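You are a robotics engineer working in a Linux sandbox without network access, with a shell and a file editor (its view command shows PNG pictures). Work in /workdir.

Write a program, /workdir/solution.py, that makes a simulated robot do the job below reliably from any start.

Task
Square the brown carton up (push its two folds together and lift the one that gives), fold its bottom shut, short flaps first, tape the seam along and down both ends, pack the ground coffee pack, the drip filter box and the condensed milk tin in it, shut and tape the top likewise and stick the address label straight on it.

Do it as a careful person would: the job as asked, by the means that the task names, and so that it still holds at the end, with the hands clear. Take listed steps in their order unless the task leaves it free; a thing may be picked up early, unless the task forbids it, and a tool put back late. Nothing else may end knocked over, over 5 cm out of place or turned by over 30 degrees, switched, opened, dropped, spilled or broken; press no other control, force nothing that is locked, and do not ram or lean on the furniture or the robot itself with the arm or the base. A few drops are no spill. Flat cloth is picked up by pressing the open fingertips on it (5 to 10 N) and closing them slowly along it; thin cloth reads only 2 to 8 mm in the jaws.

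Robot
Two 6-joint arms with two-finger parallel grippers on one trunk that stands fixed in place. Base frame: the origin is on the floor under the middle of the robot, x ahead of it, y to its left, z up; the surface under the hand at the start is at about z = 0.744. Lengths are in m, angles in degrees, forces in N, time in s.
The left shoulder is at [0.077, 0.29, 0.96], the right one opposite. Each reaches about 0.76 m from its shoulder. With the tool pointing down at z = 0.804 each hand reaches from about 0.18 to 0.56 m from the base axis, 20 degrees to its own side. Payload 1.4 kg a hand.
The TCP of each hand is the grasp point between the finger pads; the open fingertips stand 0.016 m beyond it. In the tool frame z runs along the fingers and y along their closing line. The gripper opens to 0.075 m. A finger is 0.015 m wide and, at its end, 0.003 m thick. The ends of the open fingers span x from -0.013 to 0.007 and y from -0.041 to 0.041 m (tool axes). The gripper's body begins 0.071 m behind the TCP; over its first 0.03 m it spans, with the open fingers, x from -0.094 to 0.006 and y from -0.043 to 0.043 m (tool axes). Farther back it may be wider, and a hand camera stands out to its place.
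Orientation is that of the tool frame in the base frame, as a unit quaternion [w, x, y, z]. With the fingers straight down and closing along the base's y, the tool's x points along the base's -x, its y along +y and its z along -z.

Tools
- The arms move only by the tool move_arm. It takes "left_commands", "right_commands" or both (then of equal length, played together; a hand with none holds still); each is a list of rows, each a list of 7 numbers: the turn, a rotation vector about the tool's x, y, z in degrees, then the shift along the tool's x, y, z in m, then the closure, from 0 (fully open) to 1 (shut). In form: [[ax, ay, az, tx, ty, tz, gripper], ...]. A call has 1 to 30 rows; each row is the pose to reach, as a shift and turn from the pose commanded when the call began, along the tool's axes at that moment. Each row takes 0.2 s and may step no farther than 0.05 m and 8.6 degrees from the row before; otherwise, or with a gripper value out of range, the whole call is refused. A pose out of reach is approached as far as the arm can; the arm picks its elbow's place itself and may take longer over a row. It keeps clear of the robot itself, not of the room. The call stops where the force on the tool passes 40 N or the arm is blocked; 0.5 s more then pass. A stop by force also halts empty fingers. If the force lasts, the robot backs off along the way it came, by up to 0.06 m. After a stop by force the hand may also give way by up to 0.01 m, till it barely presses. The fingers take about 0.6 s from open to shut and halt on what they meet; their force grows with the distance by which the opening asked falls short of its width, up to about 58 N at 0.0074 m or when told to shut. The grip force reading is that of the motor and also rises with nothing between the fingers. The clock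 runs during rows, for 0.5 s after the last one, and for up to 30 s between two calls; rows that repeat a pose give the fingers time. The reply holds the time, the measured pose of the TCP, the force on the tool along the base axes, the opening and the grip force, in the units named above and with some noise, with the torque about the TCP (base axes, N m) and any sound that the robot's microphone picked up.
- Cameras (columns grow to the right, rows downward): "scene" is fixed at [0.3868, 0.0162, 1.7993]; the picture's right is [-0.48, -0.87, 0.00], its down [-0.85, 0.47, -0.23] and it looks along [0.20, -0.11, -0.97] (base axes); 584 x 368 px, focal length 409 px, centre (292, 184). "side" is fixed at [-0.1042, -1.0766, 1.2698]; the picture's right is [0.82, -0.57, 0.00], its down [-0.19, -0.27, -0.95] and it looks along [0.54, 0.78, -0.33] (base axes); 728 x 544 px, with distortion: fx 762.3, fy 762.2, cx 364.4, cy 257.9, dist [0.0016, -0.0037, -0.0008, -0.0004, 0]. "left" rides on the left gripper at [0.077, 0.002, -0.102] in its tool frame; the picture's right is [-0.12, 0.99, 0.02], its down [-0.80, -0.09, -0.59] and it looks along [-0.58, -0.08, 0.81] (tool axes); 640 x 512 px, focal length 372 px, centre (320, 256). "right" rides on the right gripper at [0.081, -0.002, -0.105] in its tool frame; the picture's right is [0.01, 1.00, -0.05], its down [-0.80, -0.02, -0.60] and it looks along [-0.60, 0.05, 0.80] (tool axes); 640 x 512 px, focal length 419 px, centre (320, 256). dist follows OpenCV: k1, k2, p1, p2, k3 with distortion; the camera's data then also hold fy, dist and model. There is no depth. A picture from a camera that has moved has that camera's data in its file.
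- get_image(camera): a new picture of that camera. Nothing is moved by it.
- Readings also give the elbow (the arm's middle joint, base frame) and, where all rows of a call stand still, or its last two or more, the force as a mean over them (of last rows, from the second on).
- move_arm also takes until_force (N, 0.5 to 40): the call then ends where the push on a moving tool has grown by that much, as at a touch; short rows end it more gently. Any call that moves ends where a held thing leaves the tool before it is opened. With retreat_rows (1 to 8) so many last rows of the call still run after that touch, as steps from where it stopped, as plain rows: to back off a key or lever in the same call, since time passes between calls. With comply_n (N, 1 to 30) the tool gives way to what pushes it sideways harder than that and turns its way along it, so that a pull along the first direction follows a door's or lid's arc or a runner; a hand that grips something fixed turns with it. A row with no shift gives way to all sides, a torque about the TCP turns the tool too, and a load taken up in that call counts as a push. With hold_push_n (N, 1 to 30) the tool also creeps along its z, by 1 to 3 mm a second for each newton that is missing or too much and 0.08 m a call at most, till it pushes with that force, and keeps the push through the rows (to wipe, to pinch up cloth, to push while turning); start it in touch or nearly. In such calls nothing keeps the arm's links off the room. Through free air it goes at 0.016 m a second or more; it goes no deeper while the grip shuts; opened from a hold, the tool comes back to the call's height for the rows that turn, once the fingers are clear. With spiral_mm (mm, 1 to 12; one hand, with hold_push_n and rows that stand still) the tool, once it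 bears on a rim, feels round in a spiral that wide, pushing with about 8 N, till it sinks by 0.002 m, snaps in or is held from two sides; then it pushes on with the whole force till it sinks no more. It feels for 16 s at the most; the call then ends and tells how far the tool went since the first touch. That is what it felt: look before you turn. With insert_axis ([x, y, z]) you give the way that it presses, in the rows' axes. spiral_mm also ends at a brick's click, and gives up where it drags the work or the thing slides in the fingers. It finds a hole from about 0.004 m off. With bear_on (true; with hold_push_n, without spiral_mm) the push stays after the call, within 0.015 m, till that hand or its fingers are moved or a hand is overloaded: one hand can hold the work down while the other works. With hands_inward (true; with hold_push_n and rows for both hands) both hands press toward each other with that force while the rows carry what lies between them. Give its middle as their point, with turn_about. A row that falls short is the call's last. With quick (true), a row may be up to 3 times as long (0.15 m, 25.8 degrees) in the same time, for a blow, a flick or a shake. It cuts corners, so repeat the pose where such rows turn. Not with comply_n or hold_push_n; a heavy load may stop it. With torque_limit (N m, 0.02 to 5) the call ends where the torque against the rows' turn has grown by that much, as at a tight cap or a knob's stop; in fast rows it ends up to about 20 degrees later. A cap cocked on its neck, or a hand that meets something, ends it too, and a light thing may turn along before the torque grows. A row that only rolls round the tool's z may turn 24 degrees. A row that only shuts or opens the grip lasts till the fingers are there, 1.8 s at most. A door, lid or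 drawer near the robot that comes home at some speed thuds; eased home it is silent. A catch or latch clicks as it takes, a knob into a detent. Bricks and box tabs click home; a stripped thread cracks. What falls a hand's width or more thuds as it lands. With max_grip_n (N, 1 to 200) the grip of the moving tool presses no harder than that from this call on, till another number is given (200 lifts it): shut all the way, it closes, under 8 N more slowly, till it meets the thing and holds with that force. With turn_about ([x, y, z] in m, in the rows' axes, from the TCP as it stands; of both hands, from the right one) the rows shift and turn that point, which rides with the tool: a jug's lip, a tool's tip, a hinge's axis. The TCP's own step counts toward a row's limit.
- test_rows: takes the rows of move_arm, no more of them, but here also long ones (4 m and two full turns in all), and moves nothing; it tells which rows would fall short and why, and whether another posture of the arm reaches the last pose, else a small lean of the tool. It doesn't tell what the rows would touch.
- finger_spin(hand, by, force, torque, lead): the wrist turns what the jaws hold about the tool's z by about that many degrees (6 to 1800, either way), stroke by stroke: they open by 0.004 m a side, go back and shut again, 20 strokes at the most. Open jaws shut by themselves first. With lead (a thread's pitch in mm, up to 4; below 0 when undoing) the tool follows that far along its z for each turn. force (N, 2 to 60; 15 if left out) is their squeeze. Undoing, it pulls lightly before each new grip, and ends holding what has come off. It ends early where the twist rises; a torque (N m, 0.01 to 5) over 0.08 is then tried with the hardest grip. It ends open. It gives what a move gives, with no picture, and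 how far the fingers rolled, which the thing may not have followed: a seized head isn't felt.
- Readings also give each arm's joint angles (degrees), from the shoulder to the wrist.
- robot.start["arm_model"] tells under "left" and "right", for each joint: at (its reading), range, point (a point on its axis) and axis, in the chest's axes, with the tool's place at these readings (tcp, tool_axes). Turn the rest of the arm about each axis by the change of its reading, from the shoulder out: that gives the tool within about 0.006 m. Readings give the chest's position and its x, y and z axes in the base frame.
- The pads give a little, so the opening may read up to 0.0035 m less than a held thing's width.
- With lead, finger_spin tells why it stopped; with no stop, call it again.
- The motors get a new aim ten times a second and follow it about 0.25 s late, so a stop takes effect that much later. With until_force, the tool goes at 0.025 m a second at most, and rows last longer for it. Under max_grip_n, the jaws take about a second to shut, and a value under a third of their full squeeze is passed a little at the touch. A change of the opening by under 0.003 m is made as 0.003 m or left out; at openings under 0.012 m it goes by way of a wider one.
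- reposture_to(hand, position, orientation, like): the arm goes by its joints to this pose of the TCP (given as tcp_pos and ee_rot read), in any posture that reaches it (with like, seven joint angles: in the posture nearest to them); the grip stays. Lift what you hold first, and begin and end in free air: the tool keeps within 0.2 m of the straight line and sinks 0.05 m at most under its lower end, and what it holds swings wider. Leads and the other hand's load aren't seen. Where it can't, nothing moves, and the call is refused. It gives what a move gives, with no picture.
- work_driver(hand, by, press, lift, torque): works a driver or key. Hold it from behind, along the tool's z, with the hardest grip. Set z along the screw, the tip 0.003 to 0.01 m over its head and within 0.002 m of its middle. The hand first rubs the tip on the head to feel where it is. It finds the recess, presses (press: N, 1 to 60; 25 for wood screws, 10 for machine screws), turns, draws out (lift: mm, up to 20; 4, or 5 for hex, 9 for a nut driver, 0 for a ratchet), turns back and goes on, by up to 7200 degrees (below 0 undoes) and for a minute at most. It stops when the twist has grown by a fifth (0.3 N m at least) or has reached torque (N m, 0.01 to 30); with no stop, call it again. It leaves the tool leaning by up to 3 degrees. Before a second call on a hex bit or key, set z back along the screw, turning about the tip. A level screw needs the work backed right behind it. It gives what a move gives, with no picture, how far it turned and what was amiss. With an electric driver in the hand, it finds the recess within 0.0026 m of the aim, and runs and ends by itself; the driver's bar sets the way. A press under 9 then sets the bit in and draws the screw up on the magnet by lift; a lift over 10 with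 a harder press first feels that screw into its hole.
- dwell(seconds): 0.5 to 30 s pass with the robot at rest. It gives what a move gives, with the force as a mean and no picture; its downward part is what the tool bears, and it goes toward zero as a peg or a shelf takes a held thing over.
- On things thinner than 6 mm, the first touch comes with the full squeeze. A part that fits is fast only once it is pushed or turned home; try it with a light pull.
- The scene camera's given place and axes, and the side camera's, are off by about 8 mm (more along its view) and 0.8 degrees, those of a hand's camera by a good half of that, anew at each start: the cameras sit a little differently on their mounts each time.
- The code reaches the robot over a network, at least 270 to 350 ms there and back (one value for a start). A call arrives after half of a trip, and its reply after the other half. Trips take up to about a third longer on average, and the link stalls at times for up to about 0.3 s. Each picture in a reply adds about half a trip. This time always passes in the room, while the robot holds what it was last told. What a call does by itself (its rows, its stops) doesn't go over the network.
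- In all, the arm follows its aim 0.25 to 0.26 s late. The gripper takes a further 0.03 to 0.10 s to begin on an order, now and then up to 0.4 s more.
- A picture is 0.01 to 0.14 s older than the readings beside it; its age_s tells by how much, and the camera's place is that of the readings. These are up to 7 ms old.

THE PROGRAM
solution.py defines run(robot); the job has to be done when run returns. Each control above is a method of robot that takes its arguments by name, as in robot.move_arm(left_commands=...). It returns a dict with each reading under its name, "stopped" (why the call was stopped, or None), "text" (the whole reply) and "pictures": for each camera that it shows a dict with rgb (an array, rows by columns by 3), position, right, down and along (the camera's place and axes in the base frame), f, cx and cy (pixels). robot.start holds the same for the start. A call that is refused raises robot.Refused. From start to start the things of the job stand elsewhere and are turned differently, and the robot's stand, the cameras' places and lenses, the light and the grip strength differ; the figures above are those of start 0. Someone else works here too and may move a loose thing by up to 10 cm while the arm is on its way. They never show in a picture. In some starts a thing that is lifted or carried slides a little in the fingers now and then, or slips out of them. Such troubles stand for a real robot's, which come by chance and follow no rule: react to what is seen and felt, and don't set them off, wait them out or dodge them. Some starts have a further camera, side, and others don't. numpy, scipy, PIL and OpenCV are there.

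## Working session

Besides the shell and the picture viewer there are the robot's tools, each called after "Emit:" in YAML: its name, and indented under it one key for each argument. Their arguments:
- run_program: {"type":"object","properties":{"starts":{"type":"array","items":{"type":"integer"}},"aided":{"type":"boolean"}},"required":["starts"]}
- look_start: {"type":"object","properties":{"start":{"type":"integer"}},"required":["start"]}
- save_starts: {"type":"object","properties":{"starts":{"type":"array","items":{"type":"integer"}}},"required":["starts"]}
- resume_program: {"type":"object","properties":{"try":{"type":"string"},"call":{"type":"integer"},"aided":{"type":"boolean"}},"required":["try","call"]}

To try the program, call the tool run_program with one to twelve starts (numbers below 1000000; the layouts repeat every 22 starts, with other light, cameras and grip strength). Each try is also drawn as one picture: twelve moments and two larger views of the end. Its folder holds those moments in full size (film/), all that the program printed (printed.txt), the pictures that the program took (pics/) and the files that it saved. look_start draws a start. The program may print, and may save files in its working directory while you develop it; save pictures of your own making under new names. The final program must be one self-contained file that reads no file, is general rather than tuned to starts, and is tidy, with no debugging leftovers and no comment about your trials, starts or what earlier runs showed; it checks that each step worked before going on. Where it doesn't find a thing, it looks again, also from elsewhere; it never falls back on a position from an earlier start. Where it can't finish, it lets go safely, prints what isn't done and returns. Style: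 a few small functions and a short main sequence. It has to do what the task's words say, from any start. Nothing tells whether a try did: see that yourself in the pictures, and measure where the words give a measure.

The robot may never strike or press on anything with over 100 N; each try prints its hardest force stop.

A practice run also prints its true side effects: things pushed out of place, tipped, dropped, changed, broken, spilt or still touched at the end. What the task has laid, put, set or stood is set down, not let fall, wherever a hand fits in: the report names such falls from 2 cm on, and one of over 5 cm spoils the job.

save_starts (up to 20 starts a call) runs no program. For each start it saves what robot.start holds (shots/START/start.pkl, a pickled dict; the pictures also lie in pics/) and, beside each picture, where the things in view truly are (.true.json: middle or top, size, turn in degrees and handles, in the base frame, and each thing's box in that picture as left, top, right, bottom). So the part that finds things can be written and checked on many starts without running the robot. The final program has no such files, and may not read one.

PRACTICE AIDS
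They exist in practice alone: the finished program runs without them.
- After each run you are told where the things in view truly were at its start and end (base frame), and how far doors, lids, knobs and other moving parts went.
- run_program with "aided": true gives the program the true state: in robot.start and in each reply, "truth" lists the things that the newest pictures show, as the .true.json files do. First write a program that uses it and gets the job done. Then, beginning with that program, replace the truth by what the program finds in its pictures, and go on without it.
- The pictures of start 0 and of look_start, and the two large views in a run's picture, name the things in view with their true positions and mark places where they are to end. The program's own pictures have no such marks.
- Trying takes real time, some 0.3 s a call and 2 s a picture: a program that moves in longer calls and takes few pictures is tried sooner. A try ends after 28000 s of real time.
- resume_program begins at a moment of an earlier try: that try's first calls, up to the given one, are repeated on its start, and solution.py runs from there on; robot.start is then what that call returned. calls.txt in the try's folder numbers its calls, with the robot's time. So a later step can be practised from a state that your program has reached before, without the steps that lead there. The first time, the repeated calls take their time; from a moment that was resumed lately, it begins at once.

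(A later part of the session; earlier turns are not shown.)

View /workdir/pics/m.png

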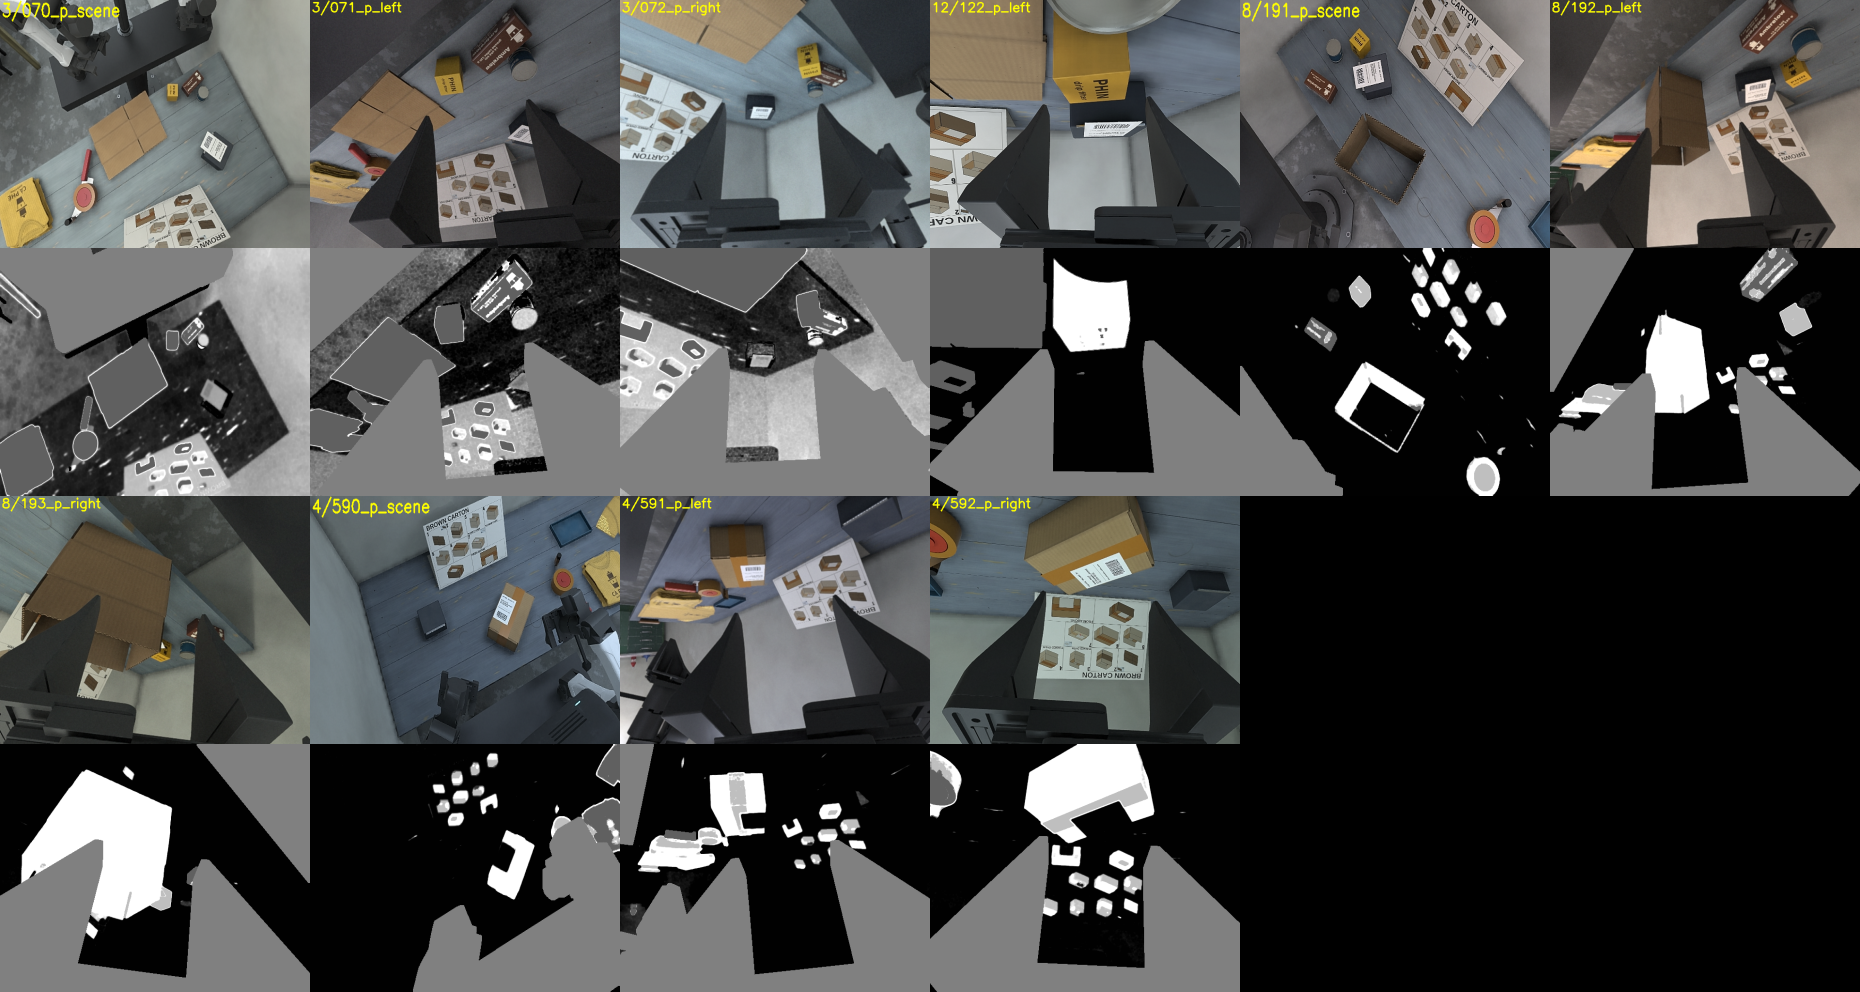

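```bash
cd /workdir; wc -l src/*.py; cat src/a_geometry.py src/b_arm.py
```

```text
  110 src/a_geometry.py
  228 src/b_arm.py
  100 src/c_pictures.py
  150 src/d_calibrate.py
   44 src/e_things.py
  119 src/f_cell.py
  216 src/g_seeing.py
  193 src/h_handling.py
  205 src/i_erect.py
  136 src/j_fold.py
   66 src/k_tape.py
   50 src/l_pack.py
   64 src/m_label.py
   82 src/n_main.py
    5 src/z_dev.py
 1768 total
"""Erects a flat carton, tapes its bottom, packs it, tapes its top and labels it."""
from collections import namedtuple
from contextlib import suppress
from itertools import cycle

import cv2
import numpy as np
from scipy import ndimage
from scipy.optimize import least_squares, minimize
from scipy.spatial.transform import Rotation

# ---------------------------------------------------------------- geometry

X, Y, Z = np.eye(3)
DOWN = np.diag([-1.0, 1.0, -1.0])


class Failed(Exception):
    """A step could not be done."""


class Stopped(Failed):
    """A move or a grip did not go as planned; the step may be tried again."""


def expect(condition, trouble):
    if not condition:
        raise Stopped(trouble)


def unit(v):
    return np.asarray(v, float) / np.linalg.norm(v)


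def turn(vector):
    """Rotation matrix of a rotation vector in degrees."""
    return cv2.Rodrigues(np.radians(np.asarray(vector, float)))[0]


def turn_of(matrix):
    """Rotation vector, in degrees, of a rotation matrix."""
    return Rotation.from_matrix(matrix).as_rotvec(degrees=True)


def heading(v):
    return np.degrees(np.arctan2(v[1], v[0]))


def wrap(angle, period=360):
    return (angle + period / 2) % period - period / 2


def axes(z, x):
    """Orientation with the given z axis and its x axis as near to x as can be."""
    z = unit(z)
    x = unit(x - z * (z @ x))
    return np.stack([x, np.cross(z, x), z], 1)


class Pose:
    """A rigid placement; `@` chains placements, a call maps points."""

    def __init__(self, p=(0, 0, 0), R=np.eye(3)):
        self.p, self.R = np.array(p, float), np.array(R, float)

    def __matmul__(self, other):
        return Pose(self(other.p), self.R @ other.R)

    def __call__(self, points):
        return np.asarray(points, float) @ self.R.T + self.p

    def __add__(self, shift):
        return Pose(self.p + shift, self.R)

    def __sub__(self, shift):
        return Pose(self.p - shift, self.R)

    def inverse(self):
        return Pose(-self.p @ self.R, self.R.T)

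    def toward(self, other, share):
        return Pose(self.p + share * (other.p - self.p), self.R @ turn(share * turn_of(self.R.T @ other.R)))

    def distance(self, other):
        """Metres and degrees between two poses."""
        return np.linalg.norm(other.p - self.p), np.linalg.norm(turn_of(self.R.T @ other.R))

    def nudged(self, x):
        """Shifted by x[:3] millimetres and turned by x[3:] degrees along its own axes."""
        return self @ Pose(x[:3] / 1000, turn(x[3:6]))


def level(x, y, z, yaw):
    return Pose((x, y, z), turn(yaw * Z))


def placing(local, point, R):
    """The pose with orientation R that puts its own point `local` on `point`."""
    return Pose(point - R @ local, R)


def box_corners(x, y, z):
    return np.array([(a, b, c) for a in x for b in y for c in z], float)


def filled(corners, count):
    """Points along all lines between these corners."""
    return np.linspace(corners[:, None], corners, count).reshape(-1, 3)


# ---------------------------------------------------------------- arms

JOINT_LOW = np.array([-148, -88, 18, -88, 2, -118])
JOINT_HIGH = np.array([173, 118, 175, 88, 178, 118])
UPPER_ARM, FOREARM, WRIST = 0.264, np.array([0.245, 0, 0.06]), 0.074
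HAND = np.array([0.044, 0, 0.1663])
STIFFNESS = np.array([160, 220, 190, 17, 15, 10])
FRICTION = np.array([0.08, 0.2, 0.2, 0.6, 0.8, 0.85])
OPENING, TIP = 0.075, 0.016
OPEN, SHUT = 0.0, 1.0


class Arm:
    """One arm. Poses are true ones: `error` maps them to and from what the motors read."""

    load = (0.0, np.zeros(3))  # weight of what is held, and its place in the tool's frame
    origin = None  # where it took what it holds
    busy = False  # whether it holds the carton shut
    wanted = lead = np.zeros(6)  # the last joint angles asked for, and how far they were led against friction

    def __init__(self, robot, side):
        self.robot, self.side = robot, side
        self.sign = 1 if side == "right" else -1
        self.shoulder = np.array([0.06, -0.3 * self.sign, 0.96])
        self.error = np.zeros(17)  # joint offsets 6, sag 2, shift 3, camera mount 6
        self.note(robot.start)
        self.command = self.aim = self.reading
        self.home = self.joints(self.reading)
        self.grip = OPEN
        self.mount = self.reading.inverse() @ Picture(robot.start["pictures"][side]).pose

    def note(self, reply):
        w, *xyz = reply[self.side + "_ee_rot"]
        self.reading = Pose(reply[self.side + "_tcp_pos"], Rotation.from_quat([*xyz, w]).as_matrix())
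        self.force = np.array(reply[self.side + "_wrist_force"])
        self.posture = reply.get(self.side + "_joint angles")
        self.gap = reply[self.side + "_finger_gap"]

    def chain(self, q):
        """Tool pose, joint places and joint axes at joint angles q."""
        s = self.sign
        R = turn(s * q[0] * Z)
        across, shoulder = R[:, 1], self.shoulder + 0.02 * R[:, 0]
        R = R @ turn(q[1] * Y)
        elbow = shoulder + UPPER_ARM * R[:, 2]
        R = R @ turn((q[2] - 90) * Y)
        pitch = elbow + R @ FOREARM
        R = R @ turn(q[3] * Y)
        wrist, yaw_axis = pitch + WRIST * R[:, 0], -s * R[:, 2]
        R = R @ turn(s * (90 - q[4]) * Z) @ turn(s * q[5] * X) @ turn(90 * Y)
        return (Pose(wrist + R @ HAND, R), np.array([self.shoulder, shoulder, elbow, pitch, wrist, wrist]),
                np.array([s * Z, across, across, across, yaw_axis, s * R[:, 2]]))

    def joints(self, pose):
        """Joint angles for a tool pose; beyond reach they leave their ranges."""
        wrist = pose(-HAND) - self.shoulder
        swing = heading(wrist)
        M = turn(-swing * Z) @ pose.R @ turn(-90 * Y)
        pitch = np.arctan2(-M[2, 0], M[0, 0])
        out, up = np.hypot(*wrist[:2]) - 0.02 - WRIST * np.cos(pitch), wrist[2] + WRIST * np.sin(pitch)
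        fore = np.linalg.norm(FOREARM)
        cosine = (out ** 2 + up ** 2 - UPPER_ARM ** 2 - fore ** 2) / (2 * UPPER_ARM * fore)
        bend = np.arccos(np.clip(cosine, -1, 1)) - max(cosine - 1, 0)
        lean = np.arctan2(out, up) - np.arctan2(fore * np.sin(bend), UPPER_ARM + fore * np.cos(bend))
        elbow = bend + np.arctan2(FOREARM[2], FOREARM[0])
        return np.degrees([np.radians(self.sign * swing), lean, elbow, pitch + np.pi / 2 - lean - elbow,
                           np.pi / 2 - self.sign * np.arcsin(np.clip(M[1, 0], -1, 1)),
                           self.sign * np.arctan2(-M[1, 2], M[1, 1])])

    def true_pose(self, q):
        """Where the tool is when the motors read q."""
        pose, places, directions = self.chain(q)
        centres = np.array([(places[1] + places[2]) / 2, (places[2] + places[3]) / 2,
                            places[4] - 0.05 * self.sign * directions[4], places[4] + 0.066 * pose.R[:, 2]])
        borne = np.triu(np.ones((4, 4))) * [14.4, 9.6, 4.6, 8.8]
        levers = borne @ centres - borne.sum(1)[:, None] * places[1:5]
        torques = levers[:, 0] * directions[1:5, 1] - levers[:, 1] * directions[1:5, 0]
        bent = q + self.error[:6] + np.r_[0, self.error[6:8].repeat(2) * torques, 0]
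        shift = self.error[8:11] / 1000
        jacobian = np.r_[np.cross(directions, pose.p - places).T, directions.T]
        effort = np.degrees(np.linalg.norm(np.linalg.solve(jacobian + 1e-9 * np.eye(6), np.r_[shift, 0, 0, 0])))
        return self.chain(bent)[0] + shift * (14 / max(effort, 14)) ** 2

    def solve(self, pose):
        """Motor angles that bring the tool to a true pose."""
        wanted = self.joints(pose)
        q = wanted
        for _ in range(4):
            q = np.clip(q, JOINT_LOW - 3, JOINT_HIGH + 3)
            q = q + wanted - self.joints(self.true_pose(q))
        return q

    def margin(self, *poses):
        """Degrees left, over these poses, to the nearest joint limit or to a stretched elbow."""
        q = np.array([self.joints(pose - self.error[8:11] / 1000) for pose in poses]) - self.error[:6]
        return min((q - JOINT_LOW).min(), (JOINT_HIGH - q).min(), q[:, 2].min() - 28)

    def eased(self, pose):
        """The pose, leant away from the shoulder as far as is needed to reach it."""
        hinge = np.cross(unit((pose.p - self.shoulder) * [1, 1, 0]), Z)
        return max((Pose(pose.p, turn(lean * hinge) @ pose.R) for lean in range(0, 50, 3)),
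                   key=lambda leant: min(self.margin(leant), 6))

    @property
    def pose(self):
        return self.true_pose(self.joints(self.reading))

    def swing(self, q, count=5):
        """Poses along a straight line in joint space from the present aim to q."""
        start = self.joints(self.command)
        return [self.true_pose(start + (q - start) * (k + 1) / count) for k in range(count)]

    def facing(self, point):
        """Joint angles, with the hand drawn back, at which its camera sees a point."""
        off = point - self.shoulder
        slope = np.degrees(np.arctan2(np.hypot(*off[:2]) - 0.05, 0.21 - off[2]))
        swing = np.clip(self.sign * heading(off), -70 if self.sign > 0 else 2, 45)
        return np.array([swing, -32, 106, np.clip(126 - slope, 55, 84), 90, 0])

    def camera_pose(self, picture):
        """True pose of the hand camera that took this picture."""
        q = self.joints(picture.told @ self.mount.inverse())
        return (self.true_pose(q) @ self.mount).nudged(self.error[11:])

    def look(self):
        picture = Picture(self.robot.get_image(camera=self.side)["pictures"][self.side])
        picture.pose = self.camera_pose(picture)
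        return picture

    def go(self, *steps, **options):
        return move({self: steps}, **options)

    def fly(self, pose, *steps, **options):
        return fly({self: (pose, *steps)}, **options)

    def bend(self, q, force, point):
        """Degrees that the soft joints have to be led by to press with a force at a point of the tool."""
        pose, places, directions = self.chain(q)
        return np.degrees(np.cross(directions, pose(point) - places) @ force / STIFFNESS)

    def pressing(self, pose, force, point=TIP * Z):
        """The aim that presses with this force when the tool is held at `pose`."""
        q = self.joints(pose)
        return self.chain(q + self.bend(q, force, point))[0]

    def order(self, pose):
        """The pose to command next for a true one, the load and the joints' friction allowed for."""
        q = np.clip(self.solve(pose), JOINT_LOW, JOINT_HIGH)
        self.wanted, self.lead = q, np.clip(self.lead + 2 * (q - self.wanted), -FRICTION, FRICTION)
        weight, point = self.load
        return self.chain(np.clip(q + self.lead + self.bend(q, weight * Z, point), JOINT_LOW, JOINT_HIGH))[0]

    def resync(self):
        """In free air: makes the robot's commanded pose agree with ours again after stops have shifted it."""
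        off = self.joints(self.reading) - self.wanted
        if (np.abs(off) > 0.5 + 1.3 * FRICTION + 0.1 * self.load[0]).any():
            *xyz, w = Rotation.from_matrix(self.command.R).as_quat().tolist()
            with suppress(self.robot.Refused):
                self.note(self.robot.reposture_to(hand=self.side, position=self.command.p.tolist(),
                                                  orientation=[w, *xyz], like=self.posture))

    def settle(self, pose):
        """Goes to a pose in free air and returns the shift that makes up for the joints falling short of it."""
        shift = np.zeros(3)
        for _ in range(3):
            self.go(pose + shift, self.grip)
            short = pose.p - self.pose.p
            if not 0.002 < np.linalg.norm(short) < 0.02:
                break
            shift += 0.7 * short
        return shift


def plan_rows(ways, speed, spin):
    """Splits the arms' steps (poses, or closures of the grip) into rows of equal number."""
    now = {arm: (arm.aim, arm.grip) for arm in ways}
    rows = []
    for index in range(max(map(len, ways.values()))):
        goal, count = dict(now), 1
        for arm, steps in ways.items():
            step = steps[index] if index < len(steps) else now[arm][0]
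            if isinstance(step, Pose):
                goal[arm] = (step, now[arm][1])
                metres, degrees = now[arm][0].distance(step)
                count = max(count, int(np.ceil(max(metres / speed, degrees / spin) / 0.2 - 1e-6)))
            else:
                goal[arm] = (now[arm][0], step)
        rows += [{arm: (now[arm][0].toward(goal[arm][0], (k + 1) / count), goal[arm][1]) for arm in ways}
                 for k in range(count)]
        now = goal
    return rows


def move(ways, speed=0.18, spin=36, **options):
    """Moves arms through their steps together; returns what the robot told of it."""
    rows, told = plan_rows(ways, speed, spin), ""
    for first in range(0, len(rows), 30):
        batch, commands, ends = rows[first:first + 30], {}, {}
        for arm in ways:
            commands[arm.side + "_commands"], ends[arm] = [], arm.command
            for row in batch:
                wanted = arm.order(row[arm][0])
                metres, degrees = ends[arm].distance(wanted)
                ends[arm] = ends[arm].toward(wanted, 1 / max(1, metres / 0.049, degrees / 8.4))
                step = arm.command.inverse() @ ends[arm]
                commands[arm.side + "_commands"].append(np.r_[turn_of(step.R), step.p, row[arm][1]].tolist())
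        reply = arm.robot.move_arm(**commands, **options)
        short = "out of reach" in reply["text"]
        for arm in arm.pair:
            arm.note(reply)
            if arm in ways:
                arm.command, (arm.aim, arm.grip) = ends[arm], batch[-1][arm]
            if reply["stopped"] or short and arm in ways:
                arm.command, arm.aim = arm.reading, arm.pose
            if arm in ways and "left the tool" in reply["text"]:
                arm.origin, arm.load = None, Arm.load
        expect(not reply["stopped"] and not short, reply["stopped"] or "a pose was out of reach")
        told += reply["text"]
    return told


def fly(ways, **options):
    """Like move, but each arm goes to its first pose, in free air, by the shortest way of its joints."""
    move({arm: [*arm.swing(arm.solve(steps[0]))[:-1], *steps] for arm, steps in ways.items()}, **options)
    for arm in ways:
        arm.resync()
```

```bash
cd /workdir; cat src/c_pictures.py src/d_calibrate.py src/e_things.py
```

```text
# ---------------------------------------------------------------- pictures

class Picture:
    """A picture with its camera: `told` is the pose in its data, `pose` the corrected one."""

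    def __init__(self, data):
        self.rgb = cv2.GaussianBlur(np.float32(data["rgb"]), (0, 0), 0.8) + 4
        R = Rotation.from_matrix(np.stack([data["right"], data["down"], data["along"]], 1)).as_matrix()
        self.told = self.pose = Pose(data["position"], R)
        self.f, self.centre = data["f"], np.array([data["cx"], data["cy"]]) - 0.5
        self.hidden = np.zeros(self.rgb.shape[:2], np.uint8)
        self.shades = np.log(self.rgb) @ np.float32([[1, -0.5, 0], [0, 1, 1], [-1, -0.5, 0]])  # warm, lime, light

    def project(self, points, pose=None):
        seen = (pose or self.pose).inverse()(points)
        return seen[..., :2] / np.maximum(seen[..., 2:], 0.02) * self.f + self.centre

    def rays(self, pixels):
        """Directions, in the camera's axes, through these pixels."""
        flat = (np.asarray(pixels) - self.centre) / self.f
        return np.concatenate([flat, np.ones_like(flat[..., :1])], -1)

    def sample(self, image, points):
        """The image's values where it shows a grid of points; nan outside the picture."""
        pixels = np.float32(self.project(points))
        return cv2.remap(np.float32(image), pixels[..., 0], pixels[..., 1], cv2.INTER_LINEAR, borderValue=[np.nan] * 3)

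    def cover(self, solids, grow=0):
        """Mask of what convex solids, each given by its corners, cover in the picture."""
        mask = np.zeros(self.rgb.shape[:2], np.uint8)
        for corners in solids:
            points = filled(corners, 9)
            points = points[self.pose.inverse()(points)[:, 2] > 0.02]
            if len(points):
                cv2.fillConvexPoly(mask, cv2.convexHull(np.int32(self.project(points).round())), 1)
        return cv2.dilate(mask, np.ones((2 * grow + 1,) * 2))

    def tints(self):
        """Warmth (red over blue) and greenness of each pixel, against the grey of the room."""
        warm, lime, _ = self.shades.transpose(2, 0, 1)
        grey = warm < np.percentile(warm, 10) + 0.25
        return warm - np.median(warm[grey]), lime - np.median(lime[grey])

    def cardness(self):
        """High on brown card, low on grey; nan on strong colours and behind the arms."""
        warm, lime = self.tints()
        vivid = np.uint8((warm > 0.95) | (lime > 0.2) | (lime < -0.12))
        vivid = cv2.dilate(cv2.morphologyEx(vivid, cv2.MORPH_OPEN, np.ones((5, 5))), np.ones((7, 7)))
        return np.where(vivid | self.hidden, np.nan, self.rgb[..., 0] * (1 - np.exp(-warm)))


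def find_edges(picture, image, points, along, outward, reach):
    """Pixels within `reach` of a model's edge points where the image falls most steeply outward."""
    at = picture.project(points)
    tangent = picture.project(points + 1e-3 * along) - at
    normal = np.c_[tangent[:, 1], -tangent[:, 0]] / np.linalg.norm(tangent, axis=1)[:, None]
    normal *= np.sign((normal * (picture.project(points + 1e-3 * outward) - at)).sum(1))[:, None]
    steps = np.arange(-reach, reach + 0.1, 0.5)
    lines = at[:, None] + normal[:, None] * steps[:, None]
    values = ndimage.map_coordinates(image, [lines[..., 1], lines[..., 0]], order=1, cval=np.nan)
    fall = np.nan_to_num(values[:, :-2] - values[:, 2:])
    best = np.clip(fall.argmax(1), 1, fall.shape[1] - 2)
    before, peak, after = (fall[np.arange(len(at)), best + k] for k in (-1, 0, 1))
    found = (peak > 3) & (before > 0) & (after > 0) & (peak >= np.maximum(before, after))
    offset = steps[best + 1] + 0.25 * (before - after) / np.minimum(before - 2 * peak + after, -1e-6)
    return found, (at + normal * offset[:, None])[found], normal[found]


def hand_solids(pose, gap):
    """The fingers, body and camera of a hand as convex solids."""
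    half = gap / 2
    finger = np.r_[box_corners((-0.013, 0.007), (half, half + 0.004), (TIP,)),
                   box_corners((-0.075, 0.007), (half, half + 0.034), (-0.071,))]
    return [pose(part) for part in (finger, finger * [1, -1, 1],
                                    box_corners((-0.094, 0.007), (-0.05, 0.05), (-0.071, -0.1)),
                                    box_corners((-0.08, -0.008), (-0.036, 0.036), (-0.1, -0.2)),
                                    box_corners((-0.02, 0.08), (-0.009, 0.009), (-0.11, -0.132)),
                                    box_corners((0.07, 0.105), (-0.016, 0.016), (-0.098, -0.135)))]


def arm_solids(arm):
    _, places, directions = arm.chain(arm.joints(arm.pose))
    places[5] -= 0.075 * arm.sign * directions[4]  # the wrist's motor stands out
    cube = box_corners(*[(-0.04, 0.04)] * 3)
    return hand_solids(arm.pose, arm.gap) + [np.r_[a + cube, b + cube] for a, b in zip(places[1:], places[2:])]


def arm_beads(arm, pose):
    """Points along the middle of the forearm, the wrist and the hand's body."""
    _, places, directions = arm.chain(arm.joints(pose))
    return np.r_[np.linspace(places[2], places[3], 5), [places[4], places[4] - 0.075 * arm.sign * directions[4]],
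                 pose([(-0.044, 0, -0.08), (0.066, 0, -0.117)])]


def ground_grid(z, step=0.003):
    """Points of the level plane at height z over the whole workplace."""
    x, y = np.meshgrid(np.arange(0.0, 0.95, step), np.arange(-0.9, 0.55, step), indexing="ij")
    return np.stack([x, y, np.full_like(x, z)], -1)


# ---------------------------------------------------------------- calibration on the flat carton

FLAT_MIDDLE = np.array([0.0755, 0, 0.0127])


def flat_outline():
    """Points on the flat carton's upper edges, the ways along and out of them; the slots come last.

    The frame lies on the table under the middle of the lower long wall, x toward the fold that lifts.
    """
    edges = [((-0.111, -0.045), (-0.111, 0.045), -X, 8), ((0.262, -0.048), (0.262, 0.048), X, 8)]
    for s in (1, -1):
        edges += [((-0.107, s * 0.1232), (0.037, s * 0.1232), s * Y, 14),
                  ((0.043, s * 0.1267), (0.258, s * 0.1267), s * Y, 20),
                  ((-0.1071, s * 0.05), (-0.1071, s * 0.123), -X, 8), ((0.2581, s * 0.053), (0.2581, s * 0.126), X, 8)]
    edges += [((x, s * 0.056), (x, s * 0.123), out, 6) for s in (1, -1) for x, out in ((0.0374, X), (0.0429, -X))]
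    flat = np.concatenate([np.linspace(a, b, count + 2)[1:-1] for a, b, _, count in edges])
    outward = np.concatenate([[out] * count for _, _, out, count in edges])
    return np.c_[flat, np.interp(flat[:, 0], [-0.11, 0.04], [0.0075, 0.0127])], np.cross(outward, Z), outward


def match_flat(picture, carton, reaches, leeway):
    """Fits the camera's pose to the flat carton; returns the matched points, pixels and normals."""
    points, along, outward = flat_outline()
    image, start, x = picture.cardness(), picture.pose, np.zeros(6)
    for reach in reaches:
        use = slice(None if reach * np.linalg.norm(start.p - carton.p) / picture.f < 0.004 else -24)
        found, pixels, normals = find_edges(picture, image, carton(points[use]), along[use] @ carton.R.T,
                                            outward[use] @ carton.R.T, reach)
        model = points[use][found]

        def misfit(x):
            return np.r_[((picture.project(carton(model), start.nudged(x)) - pixels) * normals).sum(1),
                         x / np.repeat(leeway, 3) * reach / 6]

        fit = least_squares(misfit, x, loss="cauchy", f_scale=reach / 5, max_nfev=20)
        x, picture.pose = fit.x, start.nudged(fit.x)
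    good = np.abs(fit.fun[:-6]) < 1.2
    return model[good], pixels[good], normals[good]


def find_flat(picture, table):
    """Rough pose of the flat carton in the scene picture."""
    step = 0.003
    grid = ground_grid(table + FLAT_MIDDLE[2], step)
    warm, lime = picture.tints()
    card = np.where(picture.hidden, 0, np.where((np.abs(warm - 0.58) < 0.25) & (np.abs(lime - 0.03) < 0.11), 1, -1))
    card = np.nan_to_num(picture.sample(card, grid))
    u, v = np.mgrid[-85:86, -85:86] * step
    best = (-np.inf,)
    for yaw in range(-180, 0, 4):
        along, across = np.abs(np.stack([u, v], -1) @ turn(yaw * Z)[:2, :2]).transpose(2, 0, 1)
        beyond = np.maximum(along - 0.183, across - 0.125)
        kernel = np.float32(beyond < 0) - ((beyond >= 0) & (beyond < 0.02))
        score = cv2.filter2D(card, -1, kernel / np.abs(kernel).sum(), borderType=cv2.BORDER_CONSTANT)
        best = max(best, (score.max(), yaw, *grid.reshape(-1, 3)[score.argmax(), :2]))
    if best[0] < 0.35:
        raise Failed("the flat carton was not found")

    def slot_darkness(pose):
        x, y = np.meshgrid(np.arange(0.022, 0.058, 0.002), np.r_[-0.11:-0.06:0.005, 0.06:0.11:0.005])
        shade = picture.sample(np.where(picture.hidden, np.nan, picture.rgb[..., 0]),
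                               pose(np.stack([x, y, 0 * x + FLAT_MIDDLE[2]], -1)))
        return np.nansum(np.median(shade, 1) - shade.min(1))

    _, yaw, x, y = best
    return max((level(x, y, table, yaw + half) @ Pose(-FLAT_MIDDLE * X) for half in (0, 180)), key=slot_darkness)


def carton_seen(picture, guess, reaches, leeway):
    """Pose of the flat carton as this picture's camera has it, and the matches behind it."""
    camera = picture.pose
    matches = match_flat(picture, guess, reaches, leeway)
    seen, picture.pose = camera @ picture.pose.inverse() @ guess, camera
    middle = seen(FLAT_MIDDLE)
    return level(*middle, heading(seen.R[:, 0])) @ Pose(-FLAT_MIDDLE), matches


def viewpoints(arm, carton, count):
    """Joint angles, as unlike as can be, from which the hand camera sees the flat carton."""
    random, middle, found = np.random.default_rng(0), carton(FLAT_MIDDLE), []
    for _ in range(4000):
        R = turn(random.uniform(-100, 100) * Z) @ turn(random.uniform(-55, 35) * Y) @ turn(random.uniform(-40, 40) * X) @ DOWN
        pose = Pose(middle - R @ (unit([-0.55, 0, 0.83]) * random.uniform(0.33, 0.42) + arm.mount.p), R)
        q, parts = arm.joints(pose), pose([[0, 0, 0], [0.1, 0, -0.12], [-0.09, 0, -0.08], [-0.045, 0, -0.2]])
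        if (min((q - JOINT_LOW).min(), (JOINT_HIGH - q).min()) > 12 and 30 < q[4] < 150 and q[2] > 55
                and parts[:, 2].min() > middle[2] + 0.14 and parts[:, 0].min() > 0.2 and parts[:, 1].max() < 0.28
                and ((parts - middle)[:, :2] @ unit(middle[:2])).max() < 0.08):
            found.append(q)
    found = np.array(found)
    chosen = [found[np.abs(found - found.mean(0)).sum(1).argmin()]]
    while len(chosen) < count:
        apart = np.linalg.norm((found[:, None] - np.array(chosen)) * [1, 1, 1, 1, 1, 0.6], axis=2).min(1)
        chosen.append(found[apart.argmax()])
    return sorted(chosen, key=lambda q: q[5])


FINGER_ENDS = np.array([[0.0055, -0.0392, TIP], [0.0055, 0.0392, TIP]])


def find_fingertips(arm, pictures):
    """Pixels of the open fingers' ends: the one place that never shows card."""
    card = np.max([picture.rgb[..., 0] - picture.rgb[..., 2] for picture in pictures], 0)
    tips = []
    for end, root in zip(*(pictures[0].project(FINGER_ENDS + shift, arm.mount) for shift in (0 * Z, -0.01 * Z))):
        patch = cv2.resize(cv2.getRectSubPix(card, (91, 91), tuple(end)), None, fx=4, fy=4)
        low, high = np.percentile(patch, [3, 70])
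        labels, _ = ndimage.label(patch < (low + high) / 2)
        finger = np.argwhere(labels == np.bincount(labels[labels > 0]).argmax())[:, ::-1]
        forward = finger @ unit(end - root)
        tips.append(end + (finger[forward > forward.max() - 8].mean(0) + 0.5) / 4 - 45.5)
    return np.array(tips)


def fit_errors(arms, views, tips, scene, carton):
    """Fits both arms' errors, the scene camera's and the carton's pose to all matched pictures."""
    spread = np.array([1.2, 1.2, 1.2, 4, 3, 3, 0.2, 0.6, 25, 25, 25, 3, 3, 8, 0.5, 0.5, 0.5])
    usual = np.eye(17)[7]

    def off(picture, camera, placed, model, pixels, normals):
        return 0.25 * ((picture.project(placed(model), camera) - pixels) * normals).sum(1)

    def misfit(x):
        placed = carton.nudged(np.r_[x[:3], 0, 0, x[3]])
        parts = [off(scene[0], scene[0].told.nudged(x[4:10]), placed, *scene[1]) * 4,
                 x[4:10] / [5, 5, 12, 0.6, 0.6, 0.6]]
        for arm, error in zip(arms, x[10:].reshape(2, -1)):
            arm.error = error
            parts += [off(picture, arm.camera_pose(picture), placed, *matches) for picture, matches in views[arm]]
            parts += [(error - usual) / spread, (arm.true_pose(arm.home).p - arm.chain(arm.home)[0].p) / 0.008,
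                      2 * (views[arm][0][0].project(FINGER_ENDS, arm.mount.nudged(error[11:])) - tips[arm]).ravel()]
        return np.concatenate(parts)

    fit = least_squares(misfit, np.zeros(44), x_scale="jac", max_nfev=6)
    fit = least_squares(misfit, fit.x, x_scale="jac", loss="soft_l1", max_nfev=12)
    if np.median(np.abs(misfit(fit.x))) > 0.6:
        raise Failed("the cameras and arms could not be matched up")
    return carton.nudged(np.r_[fit.x[:3], 0, 0, fit.x[3]]), fit.x[4:10]


def tone_of(pictures, carton):
    """What a camera makes of the table's warmth and the flat carton's greenness, and how light they are."""
    grid = carton(np.mgrid[-0.18:0.33:0.01, -0.19:0.2:0.01, 0.01:1].T[0])
    shades = np.concatenate([picture.sample(np.where(picture.hidden[..., None], np.nan, picture.shades), grid)
                             for picture in pictures]).reshape(-1, 3)
    split = np.nanpercentile(shades[:, 0], [15, 85]).mean()
    table, card = np.median(shades[shades[:, 0] < split], 0), np.median(shades[shades[:, 0] > split], 0)
    return np.float32([table[0], card[1], max(table[2], card[2])])


# ---------------------------------------------------------------- things and the room between them

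class Thing:
    """A box, or an upright cylinder, about the origin of its pose."""

    def __init__(self, pose, size, is_round=False):
        self.pose, self.half, self.is_round = pose, np.array(size) / 2, is_round

    def at(self, frame):
        return Thing(frame @ self.pose, 2 * self.half, self.is_round)

    def foot(self):
        """Points all over its underside."""
        x, y = (np.linspace(-half, half, int(half / 0.016) + 2) for half in self.half[:2])
        return self.pose(np.stack(np.meshgrid(x, y, -self.half[2]), -1).reshape(-1, 3))

    def distances(self, points):
        off = np.abs(self.pose.inverse()(points))
        if self.is_round:
            off = np.linalg.norm(off[..., :2], axis=-1, keepdims=True) * X + off * Z
        return np.linalg.norm(np.maximum(off - self.half, 0), axis=-1)


def clearance(points, things, each=False):
    distances = np.min([thing.distances(points) for thing in things], 0)
    return distances if each else distances.min()


FLAP, LONG, SHORT = 0.076, 0.179, 0.105  # a flap; the height of the carton's opening with its other end open, and shut
# Besides looks: the grip in N, the hand's place along the carton, its lean (about the carton's x and y),
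# and the height over the table below which its wrist or camera would meet the flaps.
Goods = namedtuple("Goods", "colour size grip place lean lowest")
GOODS = {"ground coffee pack": Goods("brown", (0.115, 0.054, 0.046), 15, 0.005, (18, 0, 0), 0.04),
         "drip filter box": Goods("yellow", (0.059, 0.059, 0.066), 10, -0.062, (-13, 2, 0), 0.076),
         "condensed milk tin": Goods("blue", (0.057, 0.057, 0.06), 25, 0.012, (-13, -4, 0), 0.066)}
TRUNK = Thing(Pose((0, 0, 0.88)), (0.3, 0.84, 0.06))
GUN = Thing(Pose((-0.141, 0.05, 0)), (0.307, 0.125, 0.058))
FEEDER = Thing(Pose((0, 0.014, -0.0375)), (0.12, 0.142, 0.075))
LEAFLET = Thing(Pose((0.067, 0, 0.132), turn(27 * Y)), (0.03, 0.45, 0.33))
FLAT = Thing(Pose((0.0755, 0, 0.0065)), (0.373, 0.254, 0.013))
HAND_POINTS = np.concatenate([filled(part, 7) for part in hand_solids(Pose(), OPENING)])
HAND_POINTS = HAND_POINTS[np.unique(HAND_POINTS // 0.012, axis=0, return_index=True)[1]]
```

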